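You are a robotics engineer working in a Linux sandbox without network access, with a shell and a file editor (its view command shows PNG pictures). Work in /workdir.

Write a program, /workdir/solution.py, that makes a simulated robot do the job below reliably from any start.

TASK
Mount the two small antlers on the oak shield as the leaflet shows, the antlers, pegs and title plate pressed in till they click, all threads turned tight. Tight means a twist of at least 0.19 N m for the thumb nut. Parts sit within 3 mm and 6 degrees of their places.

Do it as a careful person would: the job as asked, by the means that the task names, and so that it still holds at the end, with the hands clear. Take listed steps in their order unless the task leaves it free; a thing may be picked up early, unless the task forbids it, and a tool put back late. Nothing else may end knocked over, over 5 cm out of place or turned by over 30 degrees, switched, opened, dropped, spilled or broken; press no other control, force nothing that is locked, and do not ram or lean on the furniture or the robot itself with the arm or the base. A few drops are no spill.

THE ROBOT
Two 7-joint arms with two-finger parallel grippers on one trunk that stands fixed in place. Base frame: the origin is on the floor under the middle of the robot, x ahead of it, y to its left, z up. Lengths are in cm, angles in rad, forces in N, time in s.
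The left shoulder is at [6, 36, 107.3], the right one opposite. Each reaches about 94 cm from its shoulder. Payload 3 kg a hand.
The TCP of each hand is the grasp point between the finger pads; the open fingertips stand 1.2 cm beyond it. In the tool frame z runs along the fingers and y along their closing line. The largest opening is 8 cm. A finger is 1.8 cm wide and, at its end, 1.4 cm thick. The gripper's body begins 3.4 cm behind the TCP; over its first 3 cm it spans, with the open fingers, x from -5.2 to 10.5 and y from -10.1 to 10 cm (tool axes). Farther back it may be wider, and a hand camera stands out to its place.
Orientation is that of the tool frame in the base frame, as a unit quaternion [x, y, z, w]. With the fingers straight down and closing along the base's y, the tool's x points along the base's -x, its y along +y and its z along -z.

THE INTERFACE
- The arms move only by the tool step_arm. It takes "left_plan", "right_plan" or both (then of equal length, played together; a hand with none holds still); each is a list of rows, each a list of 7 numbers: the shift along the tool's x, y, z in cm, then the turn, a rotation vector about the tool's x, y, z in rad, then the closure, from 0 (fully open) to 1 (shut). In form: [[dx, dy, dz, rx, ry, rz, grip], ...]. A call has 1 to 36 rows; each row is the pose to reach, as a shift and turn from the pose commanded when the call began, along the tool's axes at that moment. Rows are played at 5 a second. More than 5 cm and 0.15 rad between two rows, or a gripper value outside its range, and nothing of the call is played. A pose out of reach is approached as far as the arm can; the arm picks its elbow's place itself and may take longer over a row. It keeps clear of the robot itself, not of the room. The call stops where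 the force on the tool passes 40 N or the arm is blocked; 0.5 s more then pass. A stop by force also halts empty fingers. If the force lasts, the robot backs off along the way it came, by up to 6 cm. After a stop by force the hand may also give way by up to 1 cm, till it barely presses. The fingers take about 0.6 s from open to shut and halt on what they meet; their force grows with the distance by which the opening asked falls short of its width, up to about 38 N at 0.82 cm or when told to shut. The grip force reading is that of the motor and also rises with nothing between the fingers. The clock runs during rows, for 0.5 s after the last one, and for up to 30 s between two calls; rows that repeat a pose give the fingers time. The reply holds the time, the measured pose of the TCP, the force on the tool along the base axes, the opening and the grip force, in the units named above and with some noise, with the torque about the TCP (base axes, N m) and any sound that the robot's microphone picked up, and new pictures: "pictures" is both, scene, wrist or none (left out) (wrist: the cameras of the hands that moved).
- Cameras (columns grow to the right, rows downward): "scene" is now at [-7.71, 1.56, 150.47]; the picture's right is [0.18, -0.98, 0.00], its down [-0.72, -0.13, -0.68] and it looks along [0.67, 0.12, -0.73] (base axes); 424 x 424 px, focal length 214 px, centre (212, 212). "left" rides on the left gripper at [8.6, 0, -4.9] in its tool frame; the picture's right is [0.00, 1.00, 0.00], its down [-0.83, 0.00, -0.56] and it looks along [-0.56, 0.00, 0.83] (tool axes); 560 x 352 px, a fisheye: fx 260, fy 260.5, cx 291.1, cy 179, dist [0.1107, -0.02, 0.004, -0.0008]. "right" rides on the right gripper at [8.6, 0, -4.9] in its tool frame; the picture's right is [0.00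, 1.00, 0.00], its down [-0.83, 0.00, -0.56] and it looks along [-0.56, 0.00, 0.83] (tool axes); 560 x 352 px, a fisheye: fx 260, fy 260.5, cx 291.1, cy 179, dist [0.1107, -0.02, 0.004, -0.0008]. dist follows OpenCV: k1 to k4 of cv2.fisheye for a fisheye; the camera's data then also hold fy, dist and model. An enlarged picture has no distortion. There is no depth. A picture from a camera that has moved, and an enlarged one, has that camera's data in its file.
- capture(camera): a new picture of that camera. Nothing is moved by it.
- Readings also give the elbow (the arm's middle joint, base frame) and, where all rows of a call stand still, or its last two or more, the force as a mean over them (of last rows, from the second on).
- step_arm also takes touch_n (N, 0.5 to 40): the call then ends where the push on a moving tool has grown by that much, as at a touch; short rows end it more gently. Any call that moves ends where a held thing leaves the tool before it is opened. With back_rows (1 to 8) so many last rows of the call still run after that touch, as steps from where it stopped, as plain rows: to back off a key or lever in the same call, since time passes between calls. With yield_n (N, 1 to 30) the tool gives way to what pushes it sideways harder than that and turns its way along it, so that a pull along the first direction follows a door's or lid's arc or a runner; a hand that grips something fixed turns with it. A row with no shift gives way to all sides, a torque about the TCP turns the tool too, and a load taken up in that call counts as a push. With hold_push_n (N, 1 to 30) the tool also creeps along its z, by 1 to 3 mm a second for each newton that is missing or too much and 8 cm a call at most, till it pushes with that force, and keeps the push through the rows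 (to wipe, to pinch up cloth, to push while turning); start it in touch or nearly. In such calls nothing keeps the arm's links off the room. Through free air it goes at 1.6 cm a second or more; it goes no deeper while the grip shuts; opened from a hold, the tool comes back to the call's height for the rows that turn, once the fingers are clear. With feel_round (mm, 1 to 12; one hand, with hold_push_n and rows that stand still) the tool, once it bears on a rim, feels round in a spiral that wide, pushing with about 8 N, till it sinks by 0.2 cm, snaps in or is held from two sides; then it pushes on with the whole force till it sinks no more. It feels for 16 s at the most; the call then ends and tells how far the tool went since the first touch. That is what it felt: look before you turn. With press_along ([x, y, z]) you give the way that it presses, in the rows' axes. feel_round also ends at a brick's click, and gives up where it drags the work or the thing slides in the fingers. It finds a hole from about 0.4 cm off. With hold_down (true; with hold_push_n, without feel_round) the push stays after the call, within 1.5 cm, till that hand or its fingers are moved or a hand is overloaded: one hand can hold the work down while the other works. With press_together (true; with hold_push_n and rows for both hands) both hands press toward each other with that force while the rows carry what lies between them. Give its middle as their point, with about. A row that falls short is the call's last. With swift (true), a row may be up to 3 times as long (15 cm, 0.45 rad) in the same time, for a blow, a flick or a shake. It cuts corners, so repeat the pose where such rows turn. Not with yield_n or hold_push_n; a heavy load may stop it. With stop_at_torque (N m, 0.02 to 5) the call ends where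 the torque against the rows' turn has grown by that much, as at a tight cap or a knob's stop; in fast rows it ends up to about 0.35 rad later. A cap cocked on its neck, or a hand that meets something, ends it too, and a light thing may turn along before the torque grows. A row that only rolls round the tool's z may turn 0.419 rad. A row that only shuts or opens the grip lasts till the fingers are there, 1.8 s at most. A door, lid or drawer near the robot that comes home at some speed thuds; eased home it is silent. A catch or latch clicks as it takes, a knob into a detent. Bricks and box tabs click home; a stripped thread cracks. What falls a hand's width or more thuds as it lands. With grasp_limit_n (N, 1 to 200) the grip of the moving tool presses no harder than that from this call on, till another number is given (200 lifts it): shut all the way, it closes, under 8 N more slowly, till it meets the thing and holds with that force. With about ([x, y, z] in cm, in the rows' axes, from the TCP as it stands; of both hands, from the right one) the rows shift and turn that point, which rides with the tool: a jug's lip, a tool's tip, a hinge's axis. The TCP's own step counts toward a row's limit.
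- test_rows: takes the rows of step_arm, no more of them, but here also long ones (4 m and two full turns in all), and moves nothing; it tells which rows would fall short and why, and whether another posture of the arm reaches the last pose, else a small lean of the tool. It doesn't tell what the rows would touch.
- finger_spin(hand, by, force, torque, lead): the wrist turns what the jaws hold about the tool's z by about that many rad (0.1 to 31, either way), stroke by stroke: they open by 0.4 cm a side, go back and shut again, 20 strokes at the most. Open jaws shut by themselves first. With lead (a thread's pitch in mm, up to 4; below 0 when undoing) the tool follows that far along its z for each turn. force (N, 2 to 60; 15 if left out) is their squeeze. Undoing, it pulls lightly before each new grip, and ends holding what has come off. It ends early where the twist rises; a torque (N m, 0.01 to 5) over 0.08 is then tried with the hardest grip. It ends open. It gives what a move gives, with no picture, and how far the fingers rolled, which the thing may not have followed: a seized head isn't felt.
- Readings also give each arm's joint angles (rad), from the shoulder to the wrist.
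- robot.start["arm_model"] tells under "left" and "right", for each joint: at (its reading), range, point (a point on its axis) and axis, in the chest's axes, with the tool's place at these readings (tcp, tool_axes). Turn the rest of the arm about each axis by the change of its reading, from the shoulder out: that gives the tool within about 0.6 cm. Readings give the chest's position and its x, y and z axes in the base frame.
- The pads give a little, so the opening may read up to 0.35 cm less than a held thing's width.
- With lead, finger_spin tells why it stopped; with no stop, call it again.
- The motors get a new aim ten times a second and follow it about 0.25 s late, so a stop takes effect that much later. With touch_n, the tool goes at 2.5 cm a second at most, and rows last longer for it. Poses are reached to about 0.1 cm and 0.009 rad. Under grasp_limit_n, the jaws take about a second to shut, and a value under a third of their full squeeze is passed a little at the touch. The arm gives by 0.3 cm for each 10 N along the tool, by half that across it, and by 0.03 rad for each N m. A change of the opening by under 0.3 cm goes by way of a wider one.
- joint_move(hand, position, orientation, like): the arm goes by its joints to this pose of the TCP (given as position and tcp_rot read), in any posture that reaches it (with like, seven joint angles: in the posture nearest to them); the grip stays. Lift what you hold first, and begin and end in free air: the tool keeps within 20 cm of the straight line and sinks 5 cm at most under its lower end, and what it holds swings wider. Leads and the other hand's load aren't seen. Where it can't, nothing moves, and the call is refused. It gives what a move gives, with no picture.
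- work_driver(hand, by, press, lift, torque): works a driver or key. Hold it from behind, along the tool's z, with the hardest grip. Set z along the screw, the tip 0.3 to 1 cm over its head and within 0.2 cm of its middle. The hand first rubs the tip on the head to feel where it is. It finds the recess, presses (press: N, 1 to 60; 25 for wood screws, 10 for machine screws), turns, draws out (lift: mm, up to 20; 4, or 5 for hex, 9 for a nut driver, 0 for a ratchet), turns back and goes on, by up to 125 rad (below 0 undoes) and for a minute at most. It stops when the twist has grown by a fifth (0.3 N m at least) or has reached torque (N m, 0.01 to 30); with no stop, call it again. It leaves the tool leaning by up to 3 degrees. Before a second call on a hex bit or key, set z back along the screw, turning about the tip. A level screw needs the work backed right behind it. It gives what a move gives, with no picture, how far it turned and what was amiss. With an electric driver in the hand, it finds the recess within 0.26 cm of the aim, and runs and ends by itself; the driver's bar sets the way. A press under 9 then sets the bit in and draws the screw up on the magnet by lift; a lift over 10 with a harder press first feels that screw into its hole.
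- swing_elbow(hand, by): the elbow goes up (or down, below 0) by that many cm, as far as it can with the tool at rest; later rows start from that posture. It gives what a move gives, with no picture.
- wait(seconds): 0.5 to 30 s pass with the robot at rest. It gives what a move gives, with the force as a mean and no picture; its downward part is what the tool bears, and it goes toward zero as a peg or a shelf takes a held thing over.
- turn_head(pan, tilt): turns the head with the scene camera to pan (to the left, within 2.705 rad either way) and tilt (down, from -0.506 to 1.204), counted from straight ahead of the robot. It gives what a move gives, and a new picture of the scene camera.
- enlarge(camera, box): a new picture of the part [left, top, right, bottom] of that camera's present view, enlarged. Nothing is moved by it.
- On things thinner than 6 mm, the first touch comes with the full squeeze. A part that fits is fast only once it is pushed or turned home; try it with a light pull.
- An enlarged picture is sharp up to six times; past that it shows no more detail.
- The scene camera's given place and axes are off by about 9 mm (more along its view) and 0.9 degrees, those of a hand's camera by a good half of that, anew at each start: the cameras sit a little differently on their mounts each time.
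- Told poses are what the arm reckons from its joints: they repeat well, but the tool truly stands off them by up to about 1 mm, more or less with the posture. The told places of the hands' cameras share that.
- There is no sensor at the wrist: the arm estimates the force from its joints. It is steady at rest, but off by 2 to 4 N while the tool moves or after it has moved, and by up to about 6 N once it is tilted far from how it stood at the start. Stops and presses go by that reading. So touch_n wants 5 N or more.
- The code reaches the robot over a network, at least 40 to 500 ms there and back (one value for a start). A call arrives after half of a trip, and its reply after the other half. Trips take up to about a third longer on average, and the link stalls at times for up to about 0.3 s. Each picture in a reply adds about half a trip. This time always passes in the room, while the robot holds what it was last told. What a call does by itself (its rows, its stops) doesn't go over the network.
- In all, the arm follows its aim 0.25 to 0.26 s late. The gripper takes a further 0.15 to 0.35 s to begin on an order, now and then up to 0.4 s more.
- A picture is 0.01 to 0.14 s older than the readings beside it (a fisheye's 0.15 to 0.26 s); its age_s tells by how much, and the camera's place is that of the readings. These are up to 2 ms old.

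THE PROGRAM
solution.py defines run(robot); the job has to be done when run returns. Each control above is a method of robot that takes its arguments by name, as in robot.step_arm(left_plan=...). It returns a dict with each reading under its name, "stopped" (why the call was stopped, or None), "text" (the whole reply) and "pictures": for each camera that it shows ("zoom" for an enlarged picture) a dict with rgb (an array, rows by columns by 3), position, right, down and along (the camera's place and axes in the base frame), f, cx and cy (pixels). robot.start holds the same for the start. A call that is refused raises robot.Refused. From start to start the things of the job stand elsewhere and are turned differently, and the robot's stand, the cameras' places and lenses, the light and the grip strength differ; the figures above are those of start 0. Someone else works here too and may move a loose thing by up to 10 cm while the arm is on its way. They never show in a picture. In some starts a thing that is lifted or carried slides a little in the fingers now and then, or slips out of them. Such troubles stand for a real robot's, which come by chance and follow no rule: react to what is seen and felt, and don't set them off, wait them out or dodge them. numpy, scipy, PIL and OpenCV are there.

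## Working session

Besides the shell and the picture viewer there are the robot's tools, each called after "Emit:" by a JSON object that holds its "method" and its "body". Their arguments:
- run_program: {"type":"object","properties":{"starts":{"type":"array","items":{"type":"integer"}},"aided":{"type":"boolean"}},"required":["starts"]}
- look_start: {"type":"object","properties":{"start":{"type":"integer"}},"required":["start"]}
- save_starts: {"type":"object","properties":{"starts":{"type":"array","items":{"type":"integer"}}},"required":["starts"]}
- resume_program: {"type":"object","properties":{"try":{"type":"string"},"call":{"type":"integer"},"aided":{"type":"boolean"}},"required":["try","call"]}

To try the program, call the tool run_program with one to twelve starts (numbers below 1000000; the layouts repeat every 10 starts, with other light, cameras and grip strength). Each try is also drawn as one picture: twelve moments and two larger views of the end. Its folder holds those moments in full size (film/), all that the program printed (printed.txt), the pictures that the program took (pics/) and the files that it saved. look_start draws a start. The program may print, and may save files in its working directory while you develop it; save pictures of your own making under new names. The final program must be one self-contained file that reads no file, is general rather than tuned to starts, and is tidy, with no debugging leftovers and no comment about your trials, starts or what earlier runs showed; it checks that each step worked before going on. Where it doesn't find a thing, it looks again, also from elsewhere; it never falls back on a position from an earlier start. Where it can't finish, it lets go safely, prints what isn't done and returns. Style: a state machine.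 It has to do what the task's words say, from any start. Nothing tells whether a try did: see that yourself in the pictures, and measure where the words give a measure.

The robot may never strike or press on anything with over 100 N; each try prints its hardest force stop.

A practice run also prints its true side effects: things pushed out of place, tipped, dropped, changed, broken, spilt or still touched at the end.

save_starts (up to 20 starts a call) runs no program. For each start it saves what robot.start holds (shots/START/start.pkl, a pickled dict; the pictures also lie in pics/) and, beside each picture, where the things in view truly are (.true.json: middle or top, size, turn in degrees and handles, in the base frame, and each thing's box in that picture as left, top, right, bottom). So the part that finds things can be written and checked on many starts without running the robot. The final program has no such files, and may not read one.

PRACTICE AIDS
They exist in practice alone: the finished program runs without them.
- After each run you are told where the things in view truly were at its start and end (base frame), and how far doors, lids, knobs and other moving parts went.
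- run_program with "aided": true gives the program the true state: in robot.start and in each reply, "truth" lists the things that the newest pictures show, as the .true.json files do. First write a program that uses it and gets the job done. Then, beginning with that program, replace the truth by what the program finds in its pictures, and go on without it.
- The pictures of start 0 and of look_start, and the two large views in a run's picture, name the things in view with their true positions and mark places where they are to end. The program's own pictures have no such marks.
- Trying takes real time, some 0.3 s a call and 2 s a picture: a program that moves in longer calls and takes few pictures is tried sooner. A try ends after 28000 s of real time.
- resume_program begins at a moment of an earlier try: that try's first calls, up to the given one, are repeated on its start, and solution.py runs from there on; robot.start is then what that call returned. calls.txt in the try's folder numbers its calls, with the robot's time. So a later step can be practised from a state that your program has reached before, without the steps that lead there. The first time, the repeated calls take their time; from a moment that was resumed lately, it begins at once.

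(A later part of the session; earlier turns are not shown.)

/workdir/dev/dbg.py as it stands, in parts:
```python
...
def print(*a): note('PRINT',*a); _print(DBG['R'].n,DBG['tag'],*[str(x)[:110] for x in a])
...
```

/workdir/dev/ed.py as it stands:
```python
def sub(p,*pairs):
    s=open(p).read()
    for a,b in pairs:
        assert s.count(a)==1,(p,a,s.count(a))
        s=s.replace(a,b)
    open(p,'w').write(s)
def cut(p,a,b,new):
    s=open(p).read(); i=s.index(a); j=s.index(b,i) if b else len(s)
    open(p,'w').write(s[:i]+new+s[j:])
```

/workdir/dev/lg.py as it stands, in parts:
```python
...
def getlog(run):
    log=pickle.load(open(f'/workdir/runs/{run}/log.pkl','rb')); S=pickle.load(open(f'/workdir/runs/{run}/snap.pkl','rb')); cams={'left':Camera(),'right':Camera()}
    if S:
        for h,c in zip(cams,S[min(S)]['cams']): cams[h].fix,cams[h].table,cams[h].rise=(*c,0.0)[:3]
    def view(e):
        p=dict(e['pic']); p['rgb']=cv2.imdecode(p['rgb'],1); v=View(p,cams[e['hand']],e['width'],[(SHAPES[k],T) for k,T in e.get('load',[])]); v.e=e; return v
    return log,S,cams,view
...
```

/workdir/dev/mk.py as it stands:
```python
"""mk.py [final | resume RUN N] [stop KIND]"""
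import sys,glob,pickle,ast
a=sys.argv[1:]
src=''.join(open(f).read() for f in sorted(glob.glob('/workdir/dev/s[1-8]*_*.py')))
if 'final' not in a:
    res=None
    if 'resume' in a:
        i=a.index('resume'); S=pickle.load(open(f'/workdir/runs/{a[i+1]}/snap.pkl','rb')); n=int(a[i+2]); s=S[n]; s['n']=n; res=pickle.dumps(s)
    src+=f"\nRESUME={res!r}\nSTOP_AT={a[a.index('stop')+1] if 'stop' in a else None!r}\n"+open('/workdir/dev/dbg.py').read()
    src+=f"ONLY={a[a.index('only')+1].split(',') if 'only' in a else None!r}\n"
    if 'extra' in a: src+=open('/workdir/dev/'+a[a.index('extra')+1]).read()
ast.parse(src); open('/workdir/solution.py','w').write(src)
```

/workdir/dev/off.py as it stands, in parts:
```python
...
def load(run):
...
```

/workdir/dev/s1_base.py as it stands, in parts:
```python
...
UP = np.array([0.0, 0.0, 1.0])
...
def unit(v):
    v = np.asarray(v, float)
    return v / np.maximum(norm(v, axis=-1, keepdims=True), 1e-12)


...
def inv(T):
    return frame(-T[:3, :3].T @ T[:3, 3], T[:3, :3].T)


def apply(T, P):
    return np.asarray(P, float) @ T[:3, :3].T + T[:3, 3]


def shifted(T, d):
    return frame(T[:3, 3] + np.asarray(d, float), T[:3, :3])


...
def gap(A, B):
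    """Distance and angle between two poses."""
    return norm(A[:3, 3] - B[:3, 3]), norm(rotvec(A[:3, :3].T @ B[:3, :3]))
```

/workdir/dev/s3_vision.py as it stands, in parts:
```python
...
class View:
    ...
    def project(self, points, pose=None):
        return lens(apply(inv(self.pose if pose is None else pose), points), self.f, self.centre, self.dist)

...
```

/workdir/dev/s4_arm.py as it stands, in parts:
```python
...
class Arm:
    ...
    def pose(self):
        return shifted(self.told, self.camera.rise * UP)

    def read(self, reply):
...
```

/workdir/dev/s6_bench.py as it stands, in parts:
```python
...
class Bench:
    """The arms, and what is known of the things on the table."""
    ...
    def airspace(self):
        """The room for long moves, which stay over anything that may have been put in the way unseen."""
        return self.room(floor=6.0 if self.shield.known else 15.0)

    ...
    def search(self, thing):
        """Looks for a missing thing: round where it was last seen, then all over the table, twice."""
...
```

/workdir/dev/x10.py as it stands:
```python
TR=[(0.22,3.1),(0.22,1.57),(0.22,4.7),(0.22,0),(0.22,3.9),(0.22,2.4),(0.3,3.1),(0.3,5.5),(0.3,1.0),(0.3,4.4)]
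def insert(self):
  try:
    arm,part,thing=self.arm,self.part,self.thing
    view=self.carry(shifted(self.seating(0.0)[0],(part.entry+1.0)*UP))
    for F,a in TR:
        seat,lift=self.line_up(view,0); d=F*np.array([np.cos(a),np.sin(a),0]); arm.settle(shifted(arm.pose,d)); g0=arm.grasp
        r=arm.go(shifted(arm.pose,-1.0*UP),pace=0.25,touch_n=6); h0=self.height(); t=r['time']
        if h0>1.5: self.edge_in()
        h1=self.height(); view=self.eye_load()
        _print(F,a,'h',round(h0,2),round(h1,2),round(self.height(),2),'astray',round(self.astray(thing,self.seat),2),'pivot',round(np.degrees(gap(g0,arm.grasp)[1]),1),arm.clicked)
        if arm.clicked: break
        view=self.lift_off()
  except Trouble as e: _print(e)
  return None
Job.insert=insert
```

View /workdir/pics/a.png

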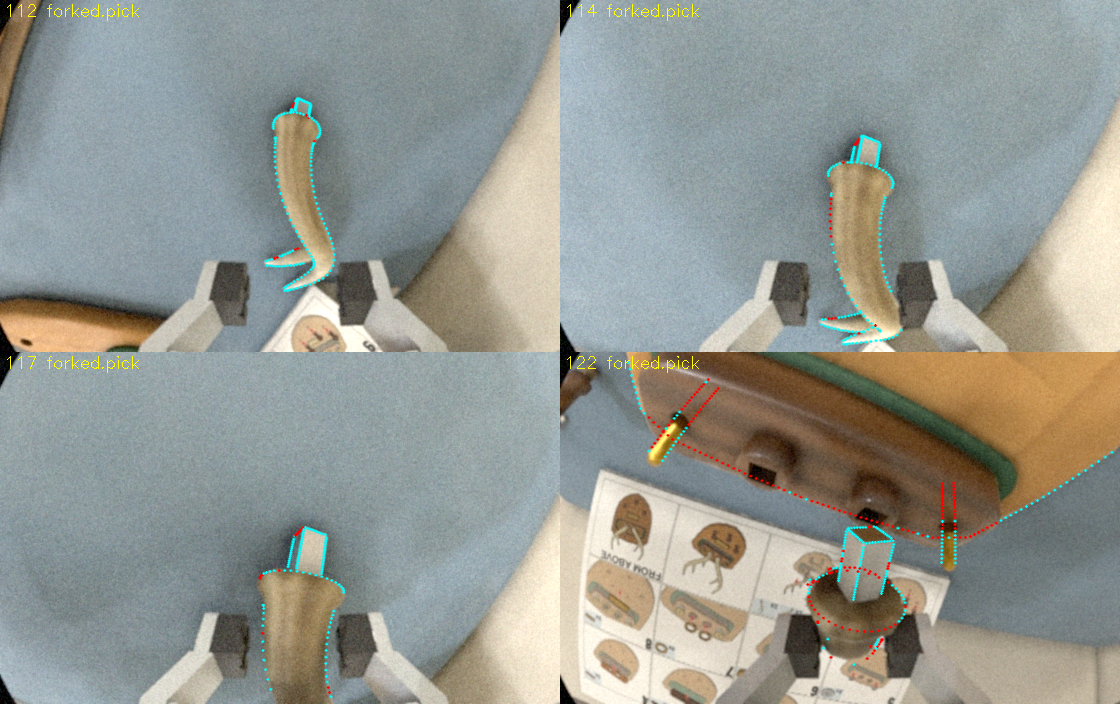

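```bash
cd /workdir/dev; sed -n 1,135p s5_plan.py; grep -n "AREA\|^TABLE" s1_base.py s2b_kit.py s3b_scan.py | head
```

```text
# ---------------------------------------------------------------- grasps and room

FINGER_BOXES = np.array([((-0.9, 0.0, -0.6), (0.9, 1.4, 1.2)), ((-1.05, 0.6, -1.3), (1.05, 2.0, -0.6)),
                         ((-1.05, 1.1, -3.4), (1.05, 2.6, -1.3))])
BODY_BOXES = np.array([((-2.0, -10.1, -4.2), (2.0, 10.1, -3.4)), ((-2.8, -10.1, -10.5), (2.8, 10.1, -4.2)),
                       ((-5.2, -1.8, -11.0), (-2.8, 1.8, -4.2)), ((2.8, -2.0, -11.0), (7.5, 2.0, -5.5)),
                       ((7.5, -1.5, -11.0), (11.0, 1.5, -4.4)), ((-4.4, -4.4, -21.0), (4.4, 4.4, -11.0))])
SPARE = 1.1         # how much wider than a thing the fingers open round it


def skin(boxes, step):
    """Points on the front faces and on the upright sides of boxes."""
    points = []
    for low, high in boxes:
        counts = np.ceil((high - low) / [step, step, 2 * step]).astype(int) + 1
        p = np.stack(np.meshgrid(*map(np.linspace, low, high, counts)), -1).reshape(-1, 3)
        points.append(p[(p[:, :2] == low[:2]).any(1) | (p == high).any(1)])
    return np.vstack(points)


FINGER_SKIN, BODY_SKIN = skin(FINGER_BOXES, 0.75), skin(BODY_BOXES, 2.0)
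WRIST_SKIN = np.vstack([level(circle(5.4, n=16)[1:8], z) for z in np.linspace(-8, 8, 7)])


def finger_skin(widths, spare):
    """Points on both fingers for each of the widths, the fingers being anywhere up to spare wider."""
    opening = widths[:, None] + np.minimum(spare, 8 - widths)[:, None] * (FINGER_SKIN[:, 1] > 0.7)
    finger = FINGER_SKIN + opening[..., None] * [0, 0.5, 0]
    return np.concatenate([finger, finger * [1, -1, 1]], 1)


def hands_clear(first, second, slack=0.0):
    """Whether two hands, each a grasp and its width, can both come, open and go without touching each other."""
    def distance(points, boxes):
        return norm(np.maximum(np.maximum(boxes[:, :1] - points, points - boxes[:, 1:]), 0), axis=2).min()

    for back, ((A, a), (B, b)) in product((0.0, 1.5, 3.5, 6.0), ((first, second), (second, first))):
        T = inv(A) @ backed(B, back)
        tips, body = apply(T, finger_skin(np.array([b]), SPARE)[0]), apply(T, BODY_SKIN)
        folded = np.c_[tips[:, 0], np.abs(tips[:, 1]) - a / 2, tips[:, 2]]
        if (distance(folded, FINGER_BOXES + [[0, 0, 0], [0, SPARE / 2, 0]]) < 0.35 - slack
                or distance(tips, BODY_BOXES) < 1.0 - 2 * slack or distance(body, BODY_BOXES) < 2.5 - 4 * slack):
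            return False
    return True


class Grasps:
    """Tool poses in a thing's frame, each with the width between the fingers and a cost."""

    def __init__(self, poses, widths, costs):
        self.poses, self.widths, self.costs = np.array(poses), np.array(widths), np.array(costs, float)

    def best(self, count, costs, more=0.0):
        """Those with the least sum of costs and more, if that is finite; costs become theirs."""
        order = np.argsort(costs + more, kind='stable')
        order = order[np.isfinite(costs + more)[order]][:count]
        return Grasps(self.poses[order], self.widths[order], costs[order])


def pinches(shape, places):
    """All ways to pinch a shape at places of (middle, closing line, width, depths along the fingers, cost)."""
    turns, rows = np.array([rot(y=a) @ rot(z=b) for a in np.radians(np.arange(0, 360, 5)) for b in (0, np.pi)]), []
    for middle, line, width, depths, cost in places:
        R = swing(np.array([0.0, 1.0, 0.0]), unit(line)) @ DOWN @ turns
        x, y, z = np.moveaxis((shape.body - middle) @ R, -1, 0)
        inside = [(np.abs(x) < high[0] + 0.1) & (np.abs(y) > width / 2 + low[1] + 0.35)
                  & (np.abs(y) < width / 2 + high[1] + 0.7) for low, high in FINGER_BOXES]
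        inside += [(x > low[0] - 0.5) & (x < high[0] + 0.5) & (np.abs(y) < high[1] + 0.6) for low, high in BODY_BOXES]
        fronts = np.r_[FINGER_BOXES[:, 1, 2], BODY_BOXES[:, 1, 2] + 0.4]
        least = np.max([front - np.where(mask, z, np.inf).min(1) for mask, front in zip(inside, fronts)], 0)
        rows += [(frame(middle - depth * turn[:, 2], turn), width, cost + 0.8 * (depth - depths[0]))
                 for depth in depths for turn in R[least <= depth]]
    return Grasps(*zip(*rows))


def round_beam(side, stations, depths):
    """Places round an antler's beam, at stations of (number of the knot, cost)."""
    spline = CubicSpline(np.arange(len(BEAM)), np.array(BEAM) * [side, 1, 1, 1])
    return [(spline(s)[:3], swing(UP, unit(spline(s, 1)[:3])) @ line, 2 * spline(s)[3], depths, cost)
            for s, cost in stations for line in level(circle(1, n=36)[:18], 0)]


class Part:
    """How a kind of part is held and mounted."""

    def __init__(self, seats, squeeze, entry, drop, ending, places, top=None, handles=None):
        self.seats = [flat(x, y, FACE + z) for x, y, z in seats]
        self.squeeze = squeeze      # the fingers' force
        self.entry = entry          # its height over its seat when it begins to go on or in
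        self.drop = drop            # the greatest height over its seat at which it may be let go
        self.ending = ending        # 'rest', 'screw' or 'click'
        self.places = places        # where it is pinched to be mounted
        self.handles = handles or places    # where it is pinched to be moved about
        self.top = top              # where fingers press on it: their height and their opening


def across(height, width, depths, line=(0, 1, 0), cost=0.0):
    return [(height * UP, np.array(line, float), width, depths, cost)]


def on_mount(offsets, z):
    return [(x, STUDS[0][1], z) for x, _ in offsets]


def antler(side, boss):
    places = round_beam(side, ((1.3, 0.0), (1.5, 0.1), (1.75, 0.3), (2.0, 0.8), (2.4, 2.0)), (0.0, 0.3, 0.55))
    handles = round_beam(side, ((1.5, 0.3), (2.0, 0.2), (2.5, 0.2), (3.0, 0.4), (3.5, 1.0), (5.0, 6.0)), (0.1, 0.4, 0.65))
    handles += [place for line in ((1, 0, 0), (0, 1, 0)) for place in across(-1.1, 2 * TENON[0], (0.2, 0.5), line)]
    return Part(on_mount([boss], 4.05), 200, TENON[1], 0.0, 'click', places, handles=handles)


PARTS = {       # in the leaflet's order
    'pad': Part(on_mount([(0, 0)], 0.0), 12, 5.0, 0.5, 'rest', across(0.25, 6.0, (0.55, 0.8, 1.05)), (0.5, 0.0)),
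    'block': Part(on_mount([(0, 0)], 0.5), 35, 4.5, 0.3, 'rest',
                  across(1.2, 5.0, (0.45, 0.85, 1.25))
                  + [((x, 0, 1.2), (0, 1, 0), 5.0, (0.45, 0.85), 4.0) for x in (-3.0, 3.0)], (2.4, 0.0),
                  [((x, 0, 1.2), line, width, (0.0, 0.45, 0.85, 1.25), 0.4 * abs(x)) for x in (-4.6, 0, 4.6)
                   for line, width in (((0, 1, 0), 5.0), (UP, 2.4))]),
    'cover': Part(on_mount([(0, 0)], 2.9), 12, 2.1, 0.35, 'rest', across(0.2, 5.0, (0.65, 0.9, 1.1)), (0.4, 0.0)),
    'washer': Part(on_mount(STUDS, 3.3), 15, 1.7, 0.7, 'rest', across(0.2, 2.5, (0.55, 0.8, 1.1)), (0.4, 1.0)),
    'nut': Part(on_mount(STUDS, 3.7 + THREAD), 20, 0.7, 0.1, 'screw', across(1.15, 2.4, (0.45, 0.7, 0.95))),
    'collar': Part(on_mount(BOSSES, 3.3), 20, 0.75, 0.35, 'rest', across(0.3, 3.5, (0.65, 1.0)), (0.6, 2.5)),
    'plate': Part([(0, 0, -1.2)], 30, 1.2, 0.7, 'click',
                  across(1.45, 7.2, (0.7, 1.05), (1, 0, 0)) + across(1.45, 2.4, (0.45, 0.7, 1.05))
                  + [((x, 0, 1.45), (0, 1, 0), 2.4, (0.7, 1.05), 1.2) for x in (-2.2, 2.2)], (1.7, 0.0)),
    'peg': Part([(x, y, -1.2) for x, y in PEG_HOLES], 200, 1.2, 0.0, 'click', across(5.0, 2.35, (0.1, 0.4, 0.8))
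                + across(3.2, 1.3, (0.0, 0.4, 0.7), cost=4.0), (5.8, 0.0)),
    'forked antler': antler(-1, BOSSES[0]),
    'three-point antler': antler(1, BOSSES[1]),
}


@lru_cache(None)
s2b_kit.py:3:TABLE = 74.0
s3b_scan.py:5:AREA = np.array([[48.0, -36.0], [108.0, 80.0]])     # the corners of the place where things are looked for
s3b_scan.py:11:    points = level(grid(*AREA, 1.0), TABLE)
s3b_scan.py:104:    scan = Scan(views, AREA, Shape('table'))
```

```bash
cd /workdir; ls runs/041_start68/film; cat runs/041_start68/joints.txt | tail -4; python3 -c "
from PIL import Image
import glob
f=sorted(glob.glob('runs/041_start68/film/*'))
print([Image.open(x).size for x in f])"
```

```text
00_0s.png
01_13s.png
02_32s.png
03_49s.png
04_67s.png
05_117s.png
06_131s.png
07_155s.png
08_172s.png
09_195s.png
10_231s.png
11_245s.png
118 forked.pick step_arm l [ 0.33  1.32 -0.71  1.1   0.58  0.61 -1.21] [86.76 47.58 77.03]
119 forked.pick step_arm l [ 0.32  1.32 -0.7   1.1   0.59  0.61 -1.23] [86.86 47.65 77.1 ]
120 forked.pick step_arm l [ 0.32  1.31 -0.7   1.1   0.59  0.61 -1.23] [86.85 47.63 77.19]
121 forked.pick step_arm l [ 0.83  1.07 -0.76  1.46  1.04  0.45  0.04] [83.2  20.09 85.13]
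[(640, 400), (640, 400), (640, 400), (640, 400), (640, 400), (640, 400), (640, 400), (640, 400), (640, 400), (640, 400), (640, 400), (640, 400)]
```

```bash
cd /workdir/dev; sed -n 135,465p s5_plan.py
```

```text
@lru_cache(None)
def grasps_of(kind, mounting):
    return pinches(SHAPES[kind], PARTS[kind].places if mounting else PARTS[kind].handles)


class Room:
    """A map of how high things stand over the table, the leaflet's stand at its back included."""
    LOW, HIGH, STEP = np.array([30.0, -60.0]), np.array([125.0, 100.0]), 0.2

    def __init__(self, covers, back, floor=0.0, shunned=()):
        xy, self.shunned = grid(self.LOW, self.HIGH, self.STEP), shunned
        self.maps = {0: (TABLE + np.clip(2.7 * (xy[..., 0] - back), floor, 45)).astype(np.float32)}
        for shape, T in covers:
            body = apply(T, shape.body)
            (a, b), (c, d) = self.cells(body.min(0) - 0.5), self.cells(body.max(0) + 0.5)
            patch = self.maps[0][a:c, b:d]
            patch[:] = np.maximum(patch, shape.heights(T, xy[a:c, b:d].reshape(-1, 2))[1].reshape(patch.shape))

    def cells(self, points):
        return np.rint((np.clip(points[..., :2], self.LOW, self.HIGH - 0.5) - self.LOW) / self.STEP).astype(np.int32)

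    def lift(self, points, margin):
        """How far rows of points have to rise to be over all that stands within margin of them."""
        if margin not in self.maps:
            size = 2 * int(round(margin / self.STEP)) + 1
            self.maps[margin] = cv2.dilate(self.maps[0], cv2.getStructuringElement(cv2.MORPH_ELLIPSE, (size, size)))
        cells = self.cells(points)
        return (self.maps[margin][cells[..., 0], cells[..., 1]] - points[..., 2]).max(-1)

    def hand_lifts(self, arm, hands, widths, spare, margins):
        """The same for a hand in each pose and for each margin, its fingers anywhere up to spare wider."""
        turned, at = hands[:, :3, :3].transpose(0, 2, 1), hands[:, None, :3, 3]
        tips = finger_skin(widths, spare) @ turned + at
        middle, axis = arm.wrist(hands)
        wrist = WRIST_SKIN @ np.stack([unit(np.cross(axis, UP)), np.cross(axis, unit(np.cross(axis, UP))), axis], 1)
        body = np.concatenate([BODY_SKIN @ turned + at, wrist + middle[:, None]], 1)
        return np.array([np.maximum(self.lift(tips, m) + 0.04, self.lift(body, m + 0.6) + m + 0.1) for m in margins])


BARE = Room([], np.inf)


class Options:
    """What it costs an arm to hold a thing in each of some poses by each of some grasps."""

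    def __init__(self, arm, room, poses, grasps, spare=SPARE, drop=0.0):
        self.arm, self.poses, self.grasps = arm, poses, grasps
        self.hands = np.array(poses)[:, None] @ grasps.poses
        self.costs, self.lifts = arm.strain(self.hands), np.zeros(self.hands.shape[:2])
        for T in room.shunned:
            S = inv(T) @ self.hands
            self.costs += 2.0 * (norm(S[..., :3, 3], axis=-1) < 3) * (np.minimum(abs(S[..., 1, 1]), S[..., 2, 2]) > 0.9)
        ok = np.isfinite(self.costs)
        if ok.any():
            lifts = room.hand_lifts(arm, self.hands[ok], grasps.widths[np.nonzero(ok)[1]], spare, (0.2, 0.6, 1.2))
            lifts = np.maximum(lifts, 0)
            costs = np.where(lifts <= drop, lifts + [[1.5], [0.3], [0.0]], np.inf)
            self.costs[ok] += costs.min(0)
            self.lifts[ok] = np.take_along_axis(lifts, costs.argmin(0)[None], 0)[0]

    def onward(self, count):
        """The cheapest grasps, with the cost of this stage added to theirs."""
        return self.grasps.best(count, self.grasps.costs + self.costs.min(0))

    def best(self):
        """The least cost, with the indices of its pose and its grasp."""
        total = self.costs + self.grasps.costs
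        if not total.size:
            return np.inf, 0, 0
        i, k = np.unravel_index(np.argmin(total), total.shape)
        return total[i, k], i, k


# ---------------------------------------------------------------- plans

NEAR = 78.6         # an upright tool works well up to this far from its shoulder
RELAY = 1.5         # the cost of setting a thing down and picking it up again
HANDOVER = 6.0      # the cost of passing it from hand to hand


class Plan:
    """An arm takes a thing by a grasp and brings it to its seat, or else to the pose spot.

    There it sets it down, or holds it out for the other arm; then is that arm with the grasps it could go on with.
    """

    def __init__(self, cost, arm, grasp, width, spot=None, then=None):
        self.cost, self.arm, self.grasp, self.width, self.spot, self.then = cost, arm, grasp, width, spot, then


def holdable(shape, T):
    """The poses from which a shape's grasps are counted: a round one can be taken from any side."""
    return [T] if shape.turns else shape.alike(T)


def seatings(kind, T):
    """The poses in which a part is rightly in the seat T."""
    return [T] if kind in READERS else SHAPES[kind].alike(T)


def cheapest(plans):
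    return min((plan for plan in plans if plan and np.isfinite(plan.cost)), key=lambda plan: plan.cost, default=None)


def first_holds(arms, room, kind, T, mounting):
    """For each arm that can pick up the part at T, the grasps by which it can."""
    poses, grasps = holdable(SHAPES[kind], T), grasps_of(kind, mounting)
    return usable((arm, Options(arm, room, poses, grasps).onward(1500)) for arm in arms)


def usable(holds):
    return [(arm, grasps) for arm, grasps in holds if len(grasps.costs)]


def resting_ups(shape):
    """The directions that can point up when a thing is laid down from a grasp."""
    ups = [np.array(up, float) for n, up in enumerate(shape.ups) if n not in shape.wobbly]
    return ups + [up * [-1, 1, 1] for up in ups if up[0] and not shape.turns]


def table_costs(arm, shape, up, grasps):
    """What each grasp costs on a thing that lies handy on a bare table, with its direction up on top."""
    poses = [flat(*(arm.shoulder[:2] + [58, 0]), TABLE, yaw) @ shape.resting(up) for yaw in (0, np.pi)]
    return Options(arm, BARE, poses, grasps).costs.min(0)


def plan_direct(picks, room, kind, seat):
    plans = []
    for arm, grasps in picks:
        cost, _, k = Options(arm, room, seatings(kind, seat), grasps, 0.7, PARTS[kind].drop).best()
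        if np.isfinite(cost):
            plans.append(Plan(cost, arm, grasps.poses[k], grasps.widths[k]))
    return cheapest(plans)


def free_spots(room, table, shape, up, arms, start):
    """Lists of poses in which a shape can lie free on the table, each at one place, the handiest first."""
    rest = shape.resting(up)
    rest = shifted(rest, -apply(rest, [0, 0, 0]) * [1, 1, 0])
    foot = spread(apply(rest, shape.body), 150) * [1, 1, 0]
    xy = grid(table[0] + 4, table[1] - 4, 2.5).reshape(-1, 2)
    cost = 0.02 * norm(xy - start[:2, 3], axis=1)
    cost += sum(0.2 * np.maximum(norm(xy - arm.shoulder[:2], axis=1) - NEAR + 3, 0) for arm in arms)
    cost += 0.6 * (room.lift(level(xy, TABLE)[:, None], 4.0) > 0.1)
    for x, y in xy[np.argsort(cost)]:
        poses = [flat(x, y, TABLE, yaw) for yaw in np.arange(24) * np.pi / 12]
        feet = np.array([apply(T, foot) for T in poses])
        inside = ((feet[..., :2] > table[0] + 2) & (feet[..., :2] < table[1] - 2)).all((1, 2))
        poses = [T @ rest for T, free in zip(poses, inside & (room.lift(feet, 1.6) < 0.1)) if free]
        if poses:
            yield poses


def plan_relay(picks, room, table, kind, T, up, goals=()):
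    """The best way to set a thing down with its direction up on top, to be picked up again as one of the goals asks."""
    def fitting(holds):
        return usable((arm, grasps.best(50, grasps.costs, table_costs(arm, shape, up, grasps))) for arm, grasps in holds)

    shape, plans = SHAPES[kind], []
    spun = not shape.turns and not up[0]
    for (arm, grasps), (taker, onward) in product(fitting(picks), fitting(goals) if goals else [(None, None)]):
        found = len(plans)
        for poses in islice(free_spots(room, table, shape, up, {arm, taker or arm}, T), 120):
            put = Options(arm, room, poses, grasps, SPARE, 0.15)
            if taker and np.isfinite(put.best()[0]):
                then = (Options(taker, room, poses, onward).costs + onward.costs).min(1, keepdims=True)
                put.costs += then.min() if spun else then
            cost, i, k = put.best()
            if np.isfinite(cost):
                cost += RELAY + 0.02 * gap(T, poses[i])[0] + (not np.allclose(up, resting_ups(shape)[0]))
                plans.append(Plan(cost, arm, grasps.poses[k], grasps.widths[k], poses[i]))
                if len(plans) == found + 12:
                    break
    return cheapest(plans)


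def plan_down(picks, room, table, kind, T):
    """The best way to set a thing down anywhere: as it can rest, or else so that it has little to fall."""
    shape = SHAPES[kind]
    ups = sorted((rot(z=2.4 * k) @ rot(y=np.arccos(1 - k / 40))[:, 2] for k in range(81)),
                 key=lambda up: apply(shape.resting(up), shape.body)[:, 2].mean())
    return (cheapest(plan_relay(picks, room, table, kind, T, up) for up in resting_ups(shape))
            or next(filter(None, (plan_relay(picks, room, table, kind, T, up) for up in ups)), None))


def meetings(room, table, shape, givers, takers):
    """Poses over the table in which two hands, each an arm, grasp and width, can hold a thing; by their costs."""
    (giver, first, _), (taker, second, _) = givers, takers
    middle = (first[:3, 3] + second[:3, 3]) / 2
    level_ = frame(R=swing(unit(first[:3, 2] - second[:3, 2]), np.array([0.0, taker.sign, 0.0]))) @ flat(*-middle)
    turns = np.array([twist([0, 0, 0, dip, 0, yaw]) @ twist([0, 0, 0, 0, roll, 0]) @ level_ for dip in (0, 0.3, -0.3)
                      for yaw in (0, 0.4, -0.4) for roll in np.arange(24) * np.pi / 12])
    places = np.array([flat(table[0, 0] + x, y, TABLE + 8) for x, y in ((10, -8), (14, 0), (10, 8))])
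    poses = (places[:, None] @ turns).reshape(-1, 4, 4)
    costs = giver.strain(poses @ first, 1.7) + taker.strain(poses @ second, 1.7)
    best = np.argsort(costs)[:60]
    poses, costs = poses[best], costs[best]
    lifts = [room.lift(np.array([apply(T, shape.body) for T in poses]), 2.0)]
    lifts += [room.hand_lifts(arm, poses @ backed(grasp, back), np.full(len(poses), width), 3.0, (1.6,))[0]
              for arm, grasp, width in (givers, takers) for back in (0.0, 12.0)]
    lifts = np.max(lifts, 0) + 1.8
    costs = costs + 0.25 * lifts
    return [(costs[k], shifted(poses[k], lifts[k] * UP)) for k in np.argsort(costs)]


def pairings(shape, holds, onward):
    """Pairs of grasps by which two hands can hold a shape at once, the best first.

    Gives the cost, the index of the one among holds, and the other with its width.
    """
    holds_, onward = holds.poses[:600], onward.best(300, onward.costs)
    turns = np.array([np.eye(4)] if shape.turns else shape.alike(np.eye(4))[::2])
    seconds = (turns[:, None] @ onward.poses).reshape(-1, 4, 4)
    index = np.tile(np.arange(len(onward.costs)), len(turns))
    facing = np.interp(holds_[:, :3, 2] @ seconds[:, :3, 2].T, [-0.6, -0.2, 0.2, 0.5], [0, 0.5, 4, 99])
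    costs = holds.costs[:600, None] + onward.costs[index] + facing + HANDOVER
    order = np.argsort(costs, None)[:np.count_nonzero(costs < 50)]
    for i, k in zip(*np.unravel_index(np.r_[order[:300], order[np.sort(spread(np.arange(300, len(order)), 2500))]], costs.shape)):
        second = seconds[k], onward.widths[index[k]]
        if hands_clear((holds.poses[i], holds.widths[i]), second):
            yield costs[i, k], i, second


def plan_handover(picks, room, table, kind, goals):
    """The best way for one hand to take a thing and hand it to the other as one of the goals asks."""
    shape, plans = SHAPES[kind], []
    for (giver, holds), (taker, onward) in product(picks, goals):
        for cost, i, second in islice(pairings(shape, holds, onward), 12 * (giver is not taker)):
            first = holds.poses[i], holds.widths[i]
            more, spot = meetings(room, table, shape, (giver, *first), (taker, *second))[0]
            plans.append(Plan(cost + 0.15 * more, giver, *first, spot, (taker, onward)))
    return cheapest(plans)


def step_back(arms, kind, goals):
    """For each arm, the grasps from which a relay or a handover leads to one of the goals."""
    shape, handles, earlier = SHAPES[kind], grasps_of(kind, False), []
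    ups = resting_ups(shape)
    rests = [min((table_costs(arm, shape, up, onward) + onward.costs).min() for arm, onward in goals) for up in ups]
    for arm in arms:
        lying_costs = [table_costs(arm, shape, up, handles) for up in ups]
        costs = handles.costs + RELAY + np.min([put + rest for put, rest in zip(lying_costs, rests)], 0)
        for more, onward in product([0.0, *lying_costs], [onward for taker, onward in goals if taker is not arm]):
            order = np.argsort(handles.costs + more, kind='stable')
            for cost, i, _ in islice(pairings(shape, handles.best(600, handles.costs, more), onward), 60):
                costs[order[i]] = min(costs[order[i]], cost)
        earlier.append((arm, handles.best(len(costs), costs)))
    return usable(earlier)


def plan_part(arms, room, table, kind, T, seat, held=None):
    """How to bring the part at T to its seat, or a step nearer to it; None if no arm can."""
    if held:
        picks, places = [held], grasps_of(kind, True).poses[:, :3, 3]
        best = plan_direct(picks, room, kind, seat) if norm(places - held[1].poses[0, :3, 3], axis=1).min() < 0.8 else None
    else:
        picks = first_holds(arms, room, kind, T, False)
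        best = plan_direct(first_holds(arms, room, kind, T, True), room, kind, seat)
    goals = usable((arm, Options(arm, room, seatings(kind, seat), grasps_of(kind, True), 0.7, PARTS[kind].drop).onward(300))
                   for arm in arms)
    goals = sorted(goals, key=lambda goal: goal[1].costs[0])[:1]
    for steps, enough in enumerate((5.0, 12.0, 20.0)):
        if best and (best.cost < enough or held) or not picks:
            break
        goals = step_back(arms, kind, goals) if steps and goals else goals
        for up in resting_ups(SHAPES[kind]) if goals else ():
            if not best or best.cost > 4.5:
                best = cheapest([best, plan_relay(picks, room, table, kind, T, up, goals)])
        if not best or best.cost > HANDOVER + 3:
            best = cheapest([best, plan_handover(picks, room, table, kind, goals)])
        if held and not best and not steps:
            best = plan_relay(picks, room, table, kind, T, resting_ups(SHAPES[kind])[0])
    return best


def plan_drag(arms, room, table, kind, T):
    """An arm, the pose in which its shut fingers press on a part at T, and the way to draw the part into the open."""
    shape, ways = SHAPES[kind], []
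    body, own = spread(apply(T, shape.body), 300), Room([(shape, T)], np.inf)
    allowed = max(room.lift(body, 0.2), 0) + 0.1
    for step in level(circle(1.0, n=16), 0):
        for n in range(1, 7):
            xy = (body + n * step)[:, :2]
            if room.lift(body + n * step, 0.2) > allowed or (xy < table[0] + 1).any() or (xy[:, 1] > table[1, 1] - 1).any():
                break
            if n % 2 == 0:
                count = sum(len(grasps.costs) for _, grasps in first_holds(arms, room, kind, shifted(T, n * step), False))
                far = min(norm(body.mean(0) + n * step - arm.shoulder) for arm in arms)
                ways.append((0.1 * n + 0.2 * max(far - NEAR, 0) - np.log(1 + count), n * step))
    leans = [(0, 0, 0), *level(circle(0.35, n=6), 0), *level(circle(0.65, n=12), 0), *level(circle(0.9, n=12), 0)]
    tips = np.array([backed(hand_pose(top[:3], yaw, lean), 1.2) for top in spread(shape.stencil(T)[0], 12)
                     for yaw in np.arange(12) * np.pi / 6 for lean in leans])
    lifts = own.hand_lifts(arms[0], tips, np.zeros(len(tips)), 0.0, (0.2,))[0]
    tips[:, 2, 3] += lifts
    aside = norm((tips[:, :3, 3] + 1.2 * tips[:, :3, 2] - body.mean(0))[:, :2], axis=1)
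    tips = Grasps(tips, np.zeros(len(tips)), aside).best(len(tips), np.where(lifts < 1.0, 0.6 * aside + abs(lifts), np.inf))
    for _, shift in sorted(ways, key=lambda way: way[0]):
        costs = [Options(arm, room, [frame(t * shift) for t in (0, 0.25, 0.5, 1)], tips, 0.0).costs.max(0) + tips.costs
                 for arm in arms]
        if np.isfinite(costs).any():
            i, k = np.unravel_index(np.argmin(costs), np.shape(costs))
            return arms[i], tips.poses[k], shift
    raise Trouble(f'no hand can get at the {kind}')


def overreach(arm, shield):
    """How much farther than is good the studs stand from the arm's shoulder."""
    return np.maximum(norm(apply(shield, level(STUDS, 0))[:, :2] - arm.shoulder[:2], axis=1) - NEAR, 0)


def plan_draw(arm, shield, fixed, loose):
    """The stud to draw the shield nearer by, the way to draw it, and the poses that the shield passes."""
    foot, options = SHAPES['shield'].body * [1, 1, 0], []
    for stud in level(STUDS, 6.3):
        toward = unit((arm.shoulder - apply(shield, stud)) * [1, 1, 0])
        for step in (0.5 * rot(z=angle) @ toward for angle in np.linspace(-0.8, 0.8, 9)):
            way, blocked = [shield], False
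            for n in range(1, 25):
                at = apply(way[-1], stud)
                r = (at - apply(way[-1], [0, 1.2, 0]))[:2]
                turn = (r[0] * step[1] - r[1] * step[0]) / (55 + r @ r)
                way.append(flat(*(at + step), turn) @ flat(*-at) @ way[-1])
                if fixed.lift(apply(way[-1], foot), 0.6) > 0.1:
                    break
                blocked |= loose.lift(apply(way[-1], foot), 1.0) > 0.1
                shift, turn = gap(shield, way[-1])
                cost = overreach(arm, way[-1]).sum() + 0.1 * shift + 0.5 * turn + 0.02 * n + 0.7 * blocked
                options.append((cost, stud, n * step, list(way)))
    if not options:
        raise Trouble('the shield is hemmed in')
    return min(options, key=lambda option: option[0])[1:]
```

```bash
cd /workdir/dev; cat > t42.py <<'E'
from lg import *
run=sys.argv[1]; log,S,cams,view=getlog(run); E={e['n']:e for e in log}
s=S[min(S)]; print('table',s['table'])
v=view(E[int(sys.argv[2])])
# leaflet corners by rays: print the rays' points at several x
def ray(v,u,w):
    from scipy.optimize import least_squares
    r=least_squares(lambda a: v.project(apply(v.pose,np.array([a[0],a[1],1.0])))-[u,w],[0,0]).x
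    return unit(v.pose[:3,:3]@[r[0],r[1],1])
for u,w in [(38,117),(388,222),(10,300)]:
    d=ray(v,u,w); o=v.pose[:3,3]
    print((u,w),[ (o+d*(z-o[2])/d[2]).round(1) for z in (74,75,76)])
E
python3 t42.py 041_start68 122; cd ..; python3 - <<'E'
import json
t=json.load(open('/workdir/start0/pics/000_scene.true.json')) if __import__('os').path.exists('/workdir/start0/pics/000_scene.true.json') else None
import glob
f=glob.glob('/workdir/shots/*/pics/*scene.true.json')[0]; t=json.load(open(f))
for x in (t if isinstance(t,list) else t.get('things',[])):
    if 'leaf' in x['name'] or 'table' in x['name'] or 'stand' in x['name']: print(x)
E
```

```text
table [[ 54.  -28.8]
 [ 98.8  79.6]]
(38, 117) [array([100.7,  -7.9,  74. ]), array([98.4, -5.8, 75. ]), array([96.1, -3.6, 76. ])]
(388, 222) [array([98.2, 35.4, 74. ]), array([96.2, 33.8, 75. ]), array([94.1, 32.3, 76. ])]
(10, 300) [array([31.6, 45.5, 74. ]), array([35.3, 43.1, 75. ]), array([39. , 40.6, 76. ])]
```

View /workdir/runs/041_start68/film/10_231s.png

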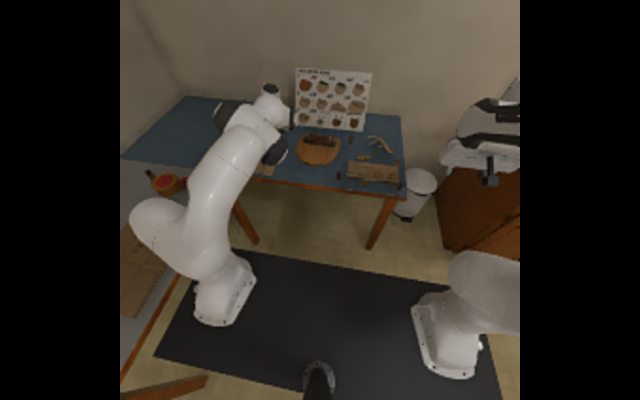

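```bash
cd /workdir/dev; cat t40.py | head -20; cat > t42.py <<'E'
from lg import *
run=sys.argv[1]; log,S,cams,view=getlog(run); E={e['n']:e for e in log}
s=S[min(S)]
class R: start=pickle.load(open(sorted(glob.glob('/workdir/shots/*/start.pkl'))[0],'rb'))
b=Bench(R); b.table=s['table']
for th,(k,p,kn,se,le) in zip(b.things,s['things']): th.pose,th.known,th.seat,th.legible=p,kn,se,le
arm=b.arms[0]; th=[t for t in b.things if t.kind=='forked antler'][0]
a,c=view(E[117]),view(E[122]); G=E[122]['load'][0][1]
arm.told=a.tool; arm.width=2.4; arm.wound=-1.23+np.pi/4; arm.load=th; arm.grasp=inv(G); goal=c.tool
way = np.array([arm.pose] + arm.way([goal], 2.0))
lifts = b.lifts(arm, b.airspace(), way)
height = (way[:, 2, 3] + lifts).max()
corners = [shifted(T, max(height - T[2, 3], 0) * UP) for T in (arm.pose, goal)]
prev=arm.pose
for T in arm.way([*corners,goal],3.0):
    P=apply(T@G,th.shape.body); k=P[:,0].argmax(); com=P.mean(0)
    print(T[:3,3].round(1),'maxx',P[k].round(1),'minz',P[:,2].min().round(1),'step',np.round(gap(prev,T),2),'lever',np.round(np.cross(com-T[:3,3],-UP)@T[:3,1],2),np.round(np.cross(com-T[:3,3],-UP)@T[:3,2],2)); prev=T
E
python3 t42.py 041_start68
```

```text
from off import *
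import time
class R:
    def __init__(s): s.start=pickle.load(open('/workdir/shots/0/start.pkl','rb'))
seen=set()
for d in sorted(glob.glob('/workdir/runs/0[23]*/snap.pkl'))[::-1]:
    lay=int(d.split('start')[1].split('/')[0])%10
    S=pickle.load(open(d,'rb'))
    for left,kind in ((2,'forked antler'),(1,'three-point antler')):
        ns=[n for n in S if S[n]['steps']==left]
        if not ns or (lay,kind) in seen: continue
        s=S[min(ns)]
        if sum(t[3] is not None for t in s['things'])<13: continue
        seen.add((lay,kind)); b=Bench(R()); b.table=s['table']
        for th,(k,p,kn,se,le) in zip(b.things,s['things']): th.pose,th.known,th.seat,th.legible=p,kn,se,le
        th=[t for t in b.things if t.kind==kind][0]; T=th.pose
        seat=b.shield.pose@PARTS[kind].seats[0]; out=[]; held=None; t=time.time()
        for step in range(6):
            p=plan_part(b.arms,b.room(th),b.table,kind,T,seat,held); held=None
            if not p: out.append('NONE <<<<'); break
[86.7 47.6 79.6] maxx [96.3 37.6 78.3] minz 76.4 step [2.41 0.  ] lever 4.11 1.91
[86.7 47.6 82. ] maxx [96.3 37.6 80.7] minz 78.8 step [2.41 0.  ] lever 4.11 1.91
[86.7 47.6 84.4] maxx [96.3 37.6 83.1] minz 81.2 step [2.41 0.  ] lever 4.11 1.91
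[86.7 47.6 86.8] maxx [96.3 37.6 85.5] minz 83.6 step [2.41 0.  ] lever 4.11 1.91
[86.7 47.6 86.8] maxx [96.3 37.6 85.5] minz 83.6 step [0. 0.] lever 4.11 1.91
[86.4 45.3 86.8] maxx [97.  35.3 85.9] minz 83.4 step [2.32 0.13] lever 4.17 1.89
[86.1 43.  86.8] maxx [97.7 34.1 87. ] minz 83.2 step [2.32 0.13] lever 4.23 1.82
[85.8 40.7 86.8] maxx [98.3 32.1 87.8] minz 83.1 step [2.32 0.13] lever 4.28 1.69
[85.5 38.4 86.8] maxx [98.8 30.2 88.8] minz 82.9 step [2.32 0.13] lever 4.33 1.51
[85.2 36.1 86.8] maxx [99.1 29.4 89.8] minz 82.8 step [2.32 0.12] lever 4.36 1.28
[84.9 33.9 86.8] maxx [99.3 28.7 90.7] minz 82.7 step [2.32 0.12] lever 4.39 1.01
[84.6 31.6 86.8] maxx [99.2 28.  91.6] minz 82.6 step [2.32 0.12] lever 4.41 0.71
[84.3 29.3 86.8] maxx [99.  27.4 92.2] minz 82.5 step [2.32 0.12] lever 4.41 0.39
[84.  27.  86.8] maxx [98.7 26.8 92.7] minz 82.5 step [2.32 0.12] lever 4.4 0.04
[83.7 24.7 86.8] maxx [98.2 26.3 93. ] minz 82.5 step [2.32 0.12] lever 4.38 -0.31
[83.4 22.4 86.8] maxx [97.5 25.7 93.1] minz 82.5 step [2.32 0.12] lever 4.35 -0.67
[83.1 20.1 86.8] maxx [96.7 25.1 93. ] minz 82.6 step [2.32 0.12] lever 4.31 -1.02
[83.1 20.1 86.8] maxx [96.7 25.1 93. ] minz 82.6 step [0. 0.] lever 4.31 -1.02
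[83.1 20.1 85.1] maxx [96.7 25.1 91.3] minz 80.8 step [1.73 0.  ] lever 4.31 -1.02
[83.1 20.1 85.1] maxx [96.7 25.1 91.3] minz 80.8 step [0. 0.] lever 4.31 -1.02
```

```bash
cd /workdir/dev; cat > t43.py <<'E'
from lg import *
import re
for d in sorted(glob.glob('/workdir/runs/0[234]*/trace.txt')):
    L=open(d).read().split('\n'); out=[]; run=d.split('/')[3]
    if int(run[:3])<26: continue
    drops=sum('left the tool' in l and 'PRINT' not in l for l in L)
    for i,l in enumerate(L):
        if 'grasp_limit_n' in l and i+1<len(L) and re.search(r'== (forked|three-)\.(insert|set_down)',L[i+1]):
            plan=[x for x in L[:i] if ' plan ' in x][-1]; G=re.search(r'G \[(.*?)\]',plan).group(1).split()
            kind=L[i+1].split('==')[1][1]; w=re.search(r' w ([\d.]+)',l).group(1)
            for j in range(i+2,min(i+12,len(L))):
                if 'left the tool' in L[j]: out.append(f'{kind}{float(G[2]):.1f}:DROP'); break
                if 'fit' in L[j] and 'antler' in L[j]:
                    m=re.search(r'm([\d.]+) s[\d.]+ d \[(.*?)\] \[(.*?)\]',L[j]); r=norm([float(x) for x in m.group(3).split()])
                    out.append(f'{kind}{float(G[2]):.1f}:m{m.group(1)[1:]}/{r:.0f}'); break
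    if out: print(run,'drops',drops,*out)
E
python3 t43.py
```

```text
026_start22 drops 3 f2.8:DROP f1.2:DROP f5.1:m.97/0 f1.6:DROP
026_start23 drops 1 f2.8:DROP f1.2:m.81/0 f2.0:m.92/1
026_start27 drops 0 f2.8:m.95/1
026_start28 drops 0 f2.8:m.91/6
027_start31 drops 1 f3.2:m.84/2 t2.6:m.91/3 t3.5:m.85/2
027_start34 drops 0 f3.2:m.95/2 t2.6:m.93/6 t3.5:m.79/3
031_start35 drops 1 f3.2:m.77/3 t2.6:m.88/3
031_start36 drops 2 f3.2:m.85/2 t2.6:m.92/5 t3.5:m.91/2
031_start37 drops 0 f3.2:m.85/3 t3.6:m.80/3
031_start38 drops 0 f3.2:m.95/2 t2.6:m.86/5
031_start39 drops 1 f3.2:m.93/3 t3.4:m.93/2 t3.5:m.81/1
032_start52 drops 3 f3.5:m.82/2 t2.6:m.90/3 t3.5:m.80/2 t3.0:m.91/4 t2.8:DROP t2.2:m.97/2 t3.5:m.81/1
035_start54 drops 0 f3.1:m.83/3
035_start55 drops 0 f3.4:m.91/1 f3.4:m.93/1 f3.0:m.81/2 t2.6:m.83/4
035_start56 drops 2 f2.8:DROP f2.3:m.56/2 t3.0:m.92/4
035_start57 drops 2 f2.3:m.96/3 t2.7:m.33/1 t2.5:m.73/3 t3.0:m.97/6 t3.1:m.81/2
036_start61 drops 0 f2.3:m.94/2 f5.1:m.00/0 f5.1:m.91/1 f2.7:m.95/2 t2.6:m.81/2 t3.4:m.97/2 t3.0:m.90/2
036_start62 drops 2 f3.0:m.93/3 t3.4:DROP t2.6:m.82/6 t3.2:m.70/2 t2.7:m.87/2
036_start65 drops 0 f2.3:m.91/2 f-1.6:m.87/1
036_start68 drops 0 f2.3:m.47/3 t2.6:m.96/3 t3.2:m.17/4 t3.4:m.80/1
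038_start65 drops 0 f2.7:m.82/3 f4.2:m.92/2 f4.8:m.89/2 f4.8:m.90/1
```

```bash
cd /workdir/dev; python3 - <<'E'
from ed import *
sub('s5_plan.py',("((1.3, 0.0), (1.5, 0.1), (1.75, 0.3), (2.0, 0.8), (2.4, 2.0))","((1.5, 0.0), (1.75, 0.1), (2.0, 0.6), (2.4, 1.8))"))
E
cd ..; grep -E "== (forked|three-).choose" runs/031_start38/trace.txt runs/031_start37/trace.txt; n=$(grep -E "== forked.choose" runs/031_start38/trace.txt | head -1 | awk '{print $1}'); python3 dev/mk.py resume 031_start38 $n extra x10.py; echo $n
```

```text
runs/031_start38/trace.txt: 349 == forked.choose tries 0 t None
runs/031_start38/trace.txt: 365 == three-.choose tries 0 t None
runs/031_start38/trace.txt: 382 == three-.choose tries 1 t None
runs/031_start37/trace.txt: 330 == forked.choose tries 0 t None
runs/031_start37/trace.txt: 349 == three-.choose tries 0 t None
349
```

Emit:
{"method": "resume_program", "body": {"try": "031_start38", "call": 349, "aided": true}}

```text
start 38: the program ran to its end; ended at 1200 s after 130 calls; force stops 0; side effects: mount fork is still touched; picture: runs/042_start38/film.png
truly, at the start (base frame, cm): oak shield middle [77.3, 18.0, 77.5], turned -94.0 degrees; backing pad middle [58.4, 46.8, 75.8], turned -91.0 degrees; walnut block middle [77.0, 42.3, 75.7], turned -86.0 degrees; leather cover middle [67.4, 46.7, 75.8], turned -91.0 degrees; thick washer middle [63.1, -2.5, 76.5], turned 180.0 degrees; thick washer middle [63.1, -8.3, 76.5], turned 180.0 degrees; brass collar middle [63.1, -15.0, 76.6], turned 180.0 degrees; brass collar middle [63.1, -21.8, 76.6], turned 180.0 degrees; thumb nut middle [57.3, -9.1, 74.8], turned 109.0 degrees; thumb nut middle [74.7, -25.1, 74.8], turned -145.0 degrees; forked antler middle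 [91.3, 43.3, 74.9], turned -172.0 degrees; three-point antler middle [87.3, -15.3, 74.8], turned -8.0 degrees; title plate middle [75.0, -7.3, 74.8], turned 98.0 degrees; hanging peg middle [58.3, 3.8, 76.9], turned 95.0 degrees; hanging peg middle [56.7, -25.3, 76.9], turned -63.0 degrees; hanging peg middle [85.3, 0.3, 76.9], turned -96.0 degrees
truly, at the end (base frame, cm): oak shield middle [75.9, 18.0, 77.5], turned -98.0 degrees; backing pad middle [81.2, 17.2, 76.2], turned -98.0 degrees; walnut block middle [81.3, 17.2, 78.2], turned -98.0 degrees; leather cover middle [81.3, 17.2, 79.1], turned -98.0 degrees; thick washer middle [82.2, 23.3, 79.5], turned -172.0 degrees; thick washer middle [80.4, 11.2, 79.5], turned -166.0 degrees; brass collar middle [81.6, 19.5, 79.6], turned -100.0 degrees; brass collar middle [81.0, 15.0, 79.6], turned 160.0 degrees; thumb nut middle [82.2, 23.4, 80.5], turned 16.0 degrees; thumb nut middle [80.4, 11.1, 80.5], turned -106.0 degrees; forked antler middle [88.8, 21.1, 85.2], turned -102.0 degrees; three-point antler middle [87.3, -15.3, 74.8], turned -8.0 degrees; title plate middle [75.1, 18.1, 75.7], turned -98.0 degrees; hanging peg middle [72.3, 24.8, 77.6], turned 109.0 degrees; hanging peg middle [70.5, 12.6, 77.7], turned -49.0 degrees; hanging peg middle [68.0, 19.2, 77.6], turned -127.0 degrees
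0.22 3.1 h 1.81 0.35 0.29 astray 0.31 pivot 2.5 False
0.22 1.57 h 1.33 1.33 1.34 astray 0.12 pivot 0.3 False
0.22 4.7 h 1.85 1.39 1.56 astray 0.39 pivot 9.8 False
0.22 0 h 2.05 1.57 1.66 astray 0.37 pivot 2.6 False
0.22 3.9 h 1.9 1.28 1.3 astray 0.09 pivot 0.6 False
0.22 2.4 h 2.06 2.05 2.08 astray 0.34 pivot 0.9 False
0.3 3.1 h 2.02 1.83 1.82 astray 0.18 pivot 1.7 False
0.3 5.5 h 2.08 2.06 2.07 astray 0.41 pivot 0.4 False
0.3 1.0 h 2.08 1.1 1.16 astray 0.08 pivot 0.4 False
0.3 4.4 h 2.03 2.03 2.03 astray 0.47 pivot 0.5 False
real 413 pics 29
```

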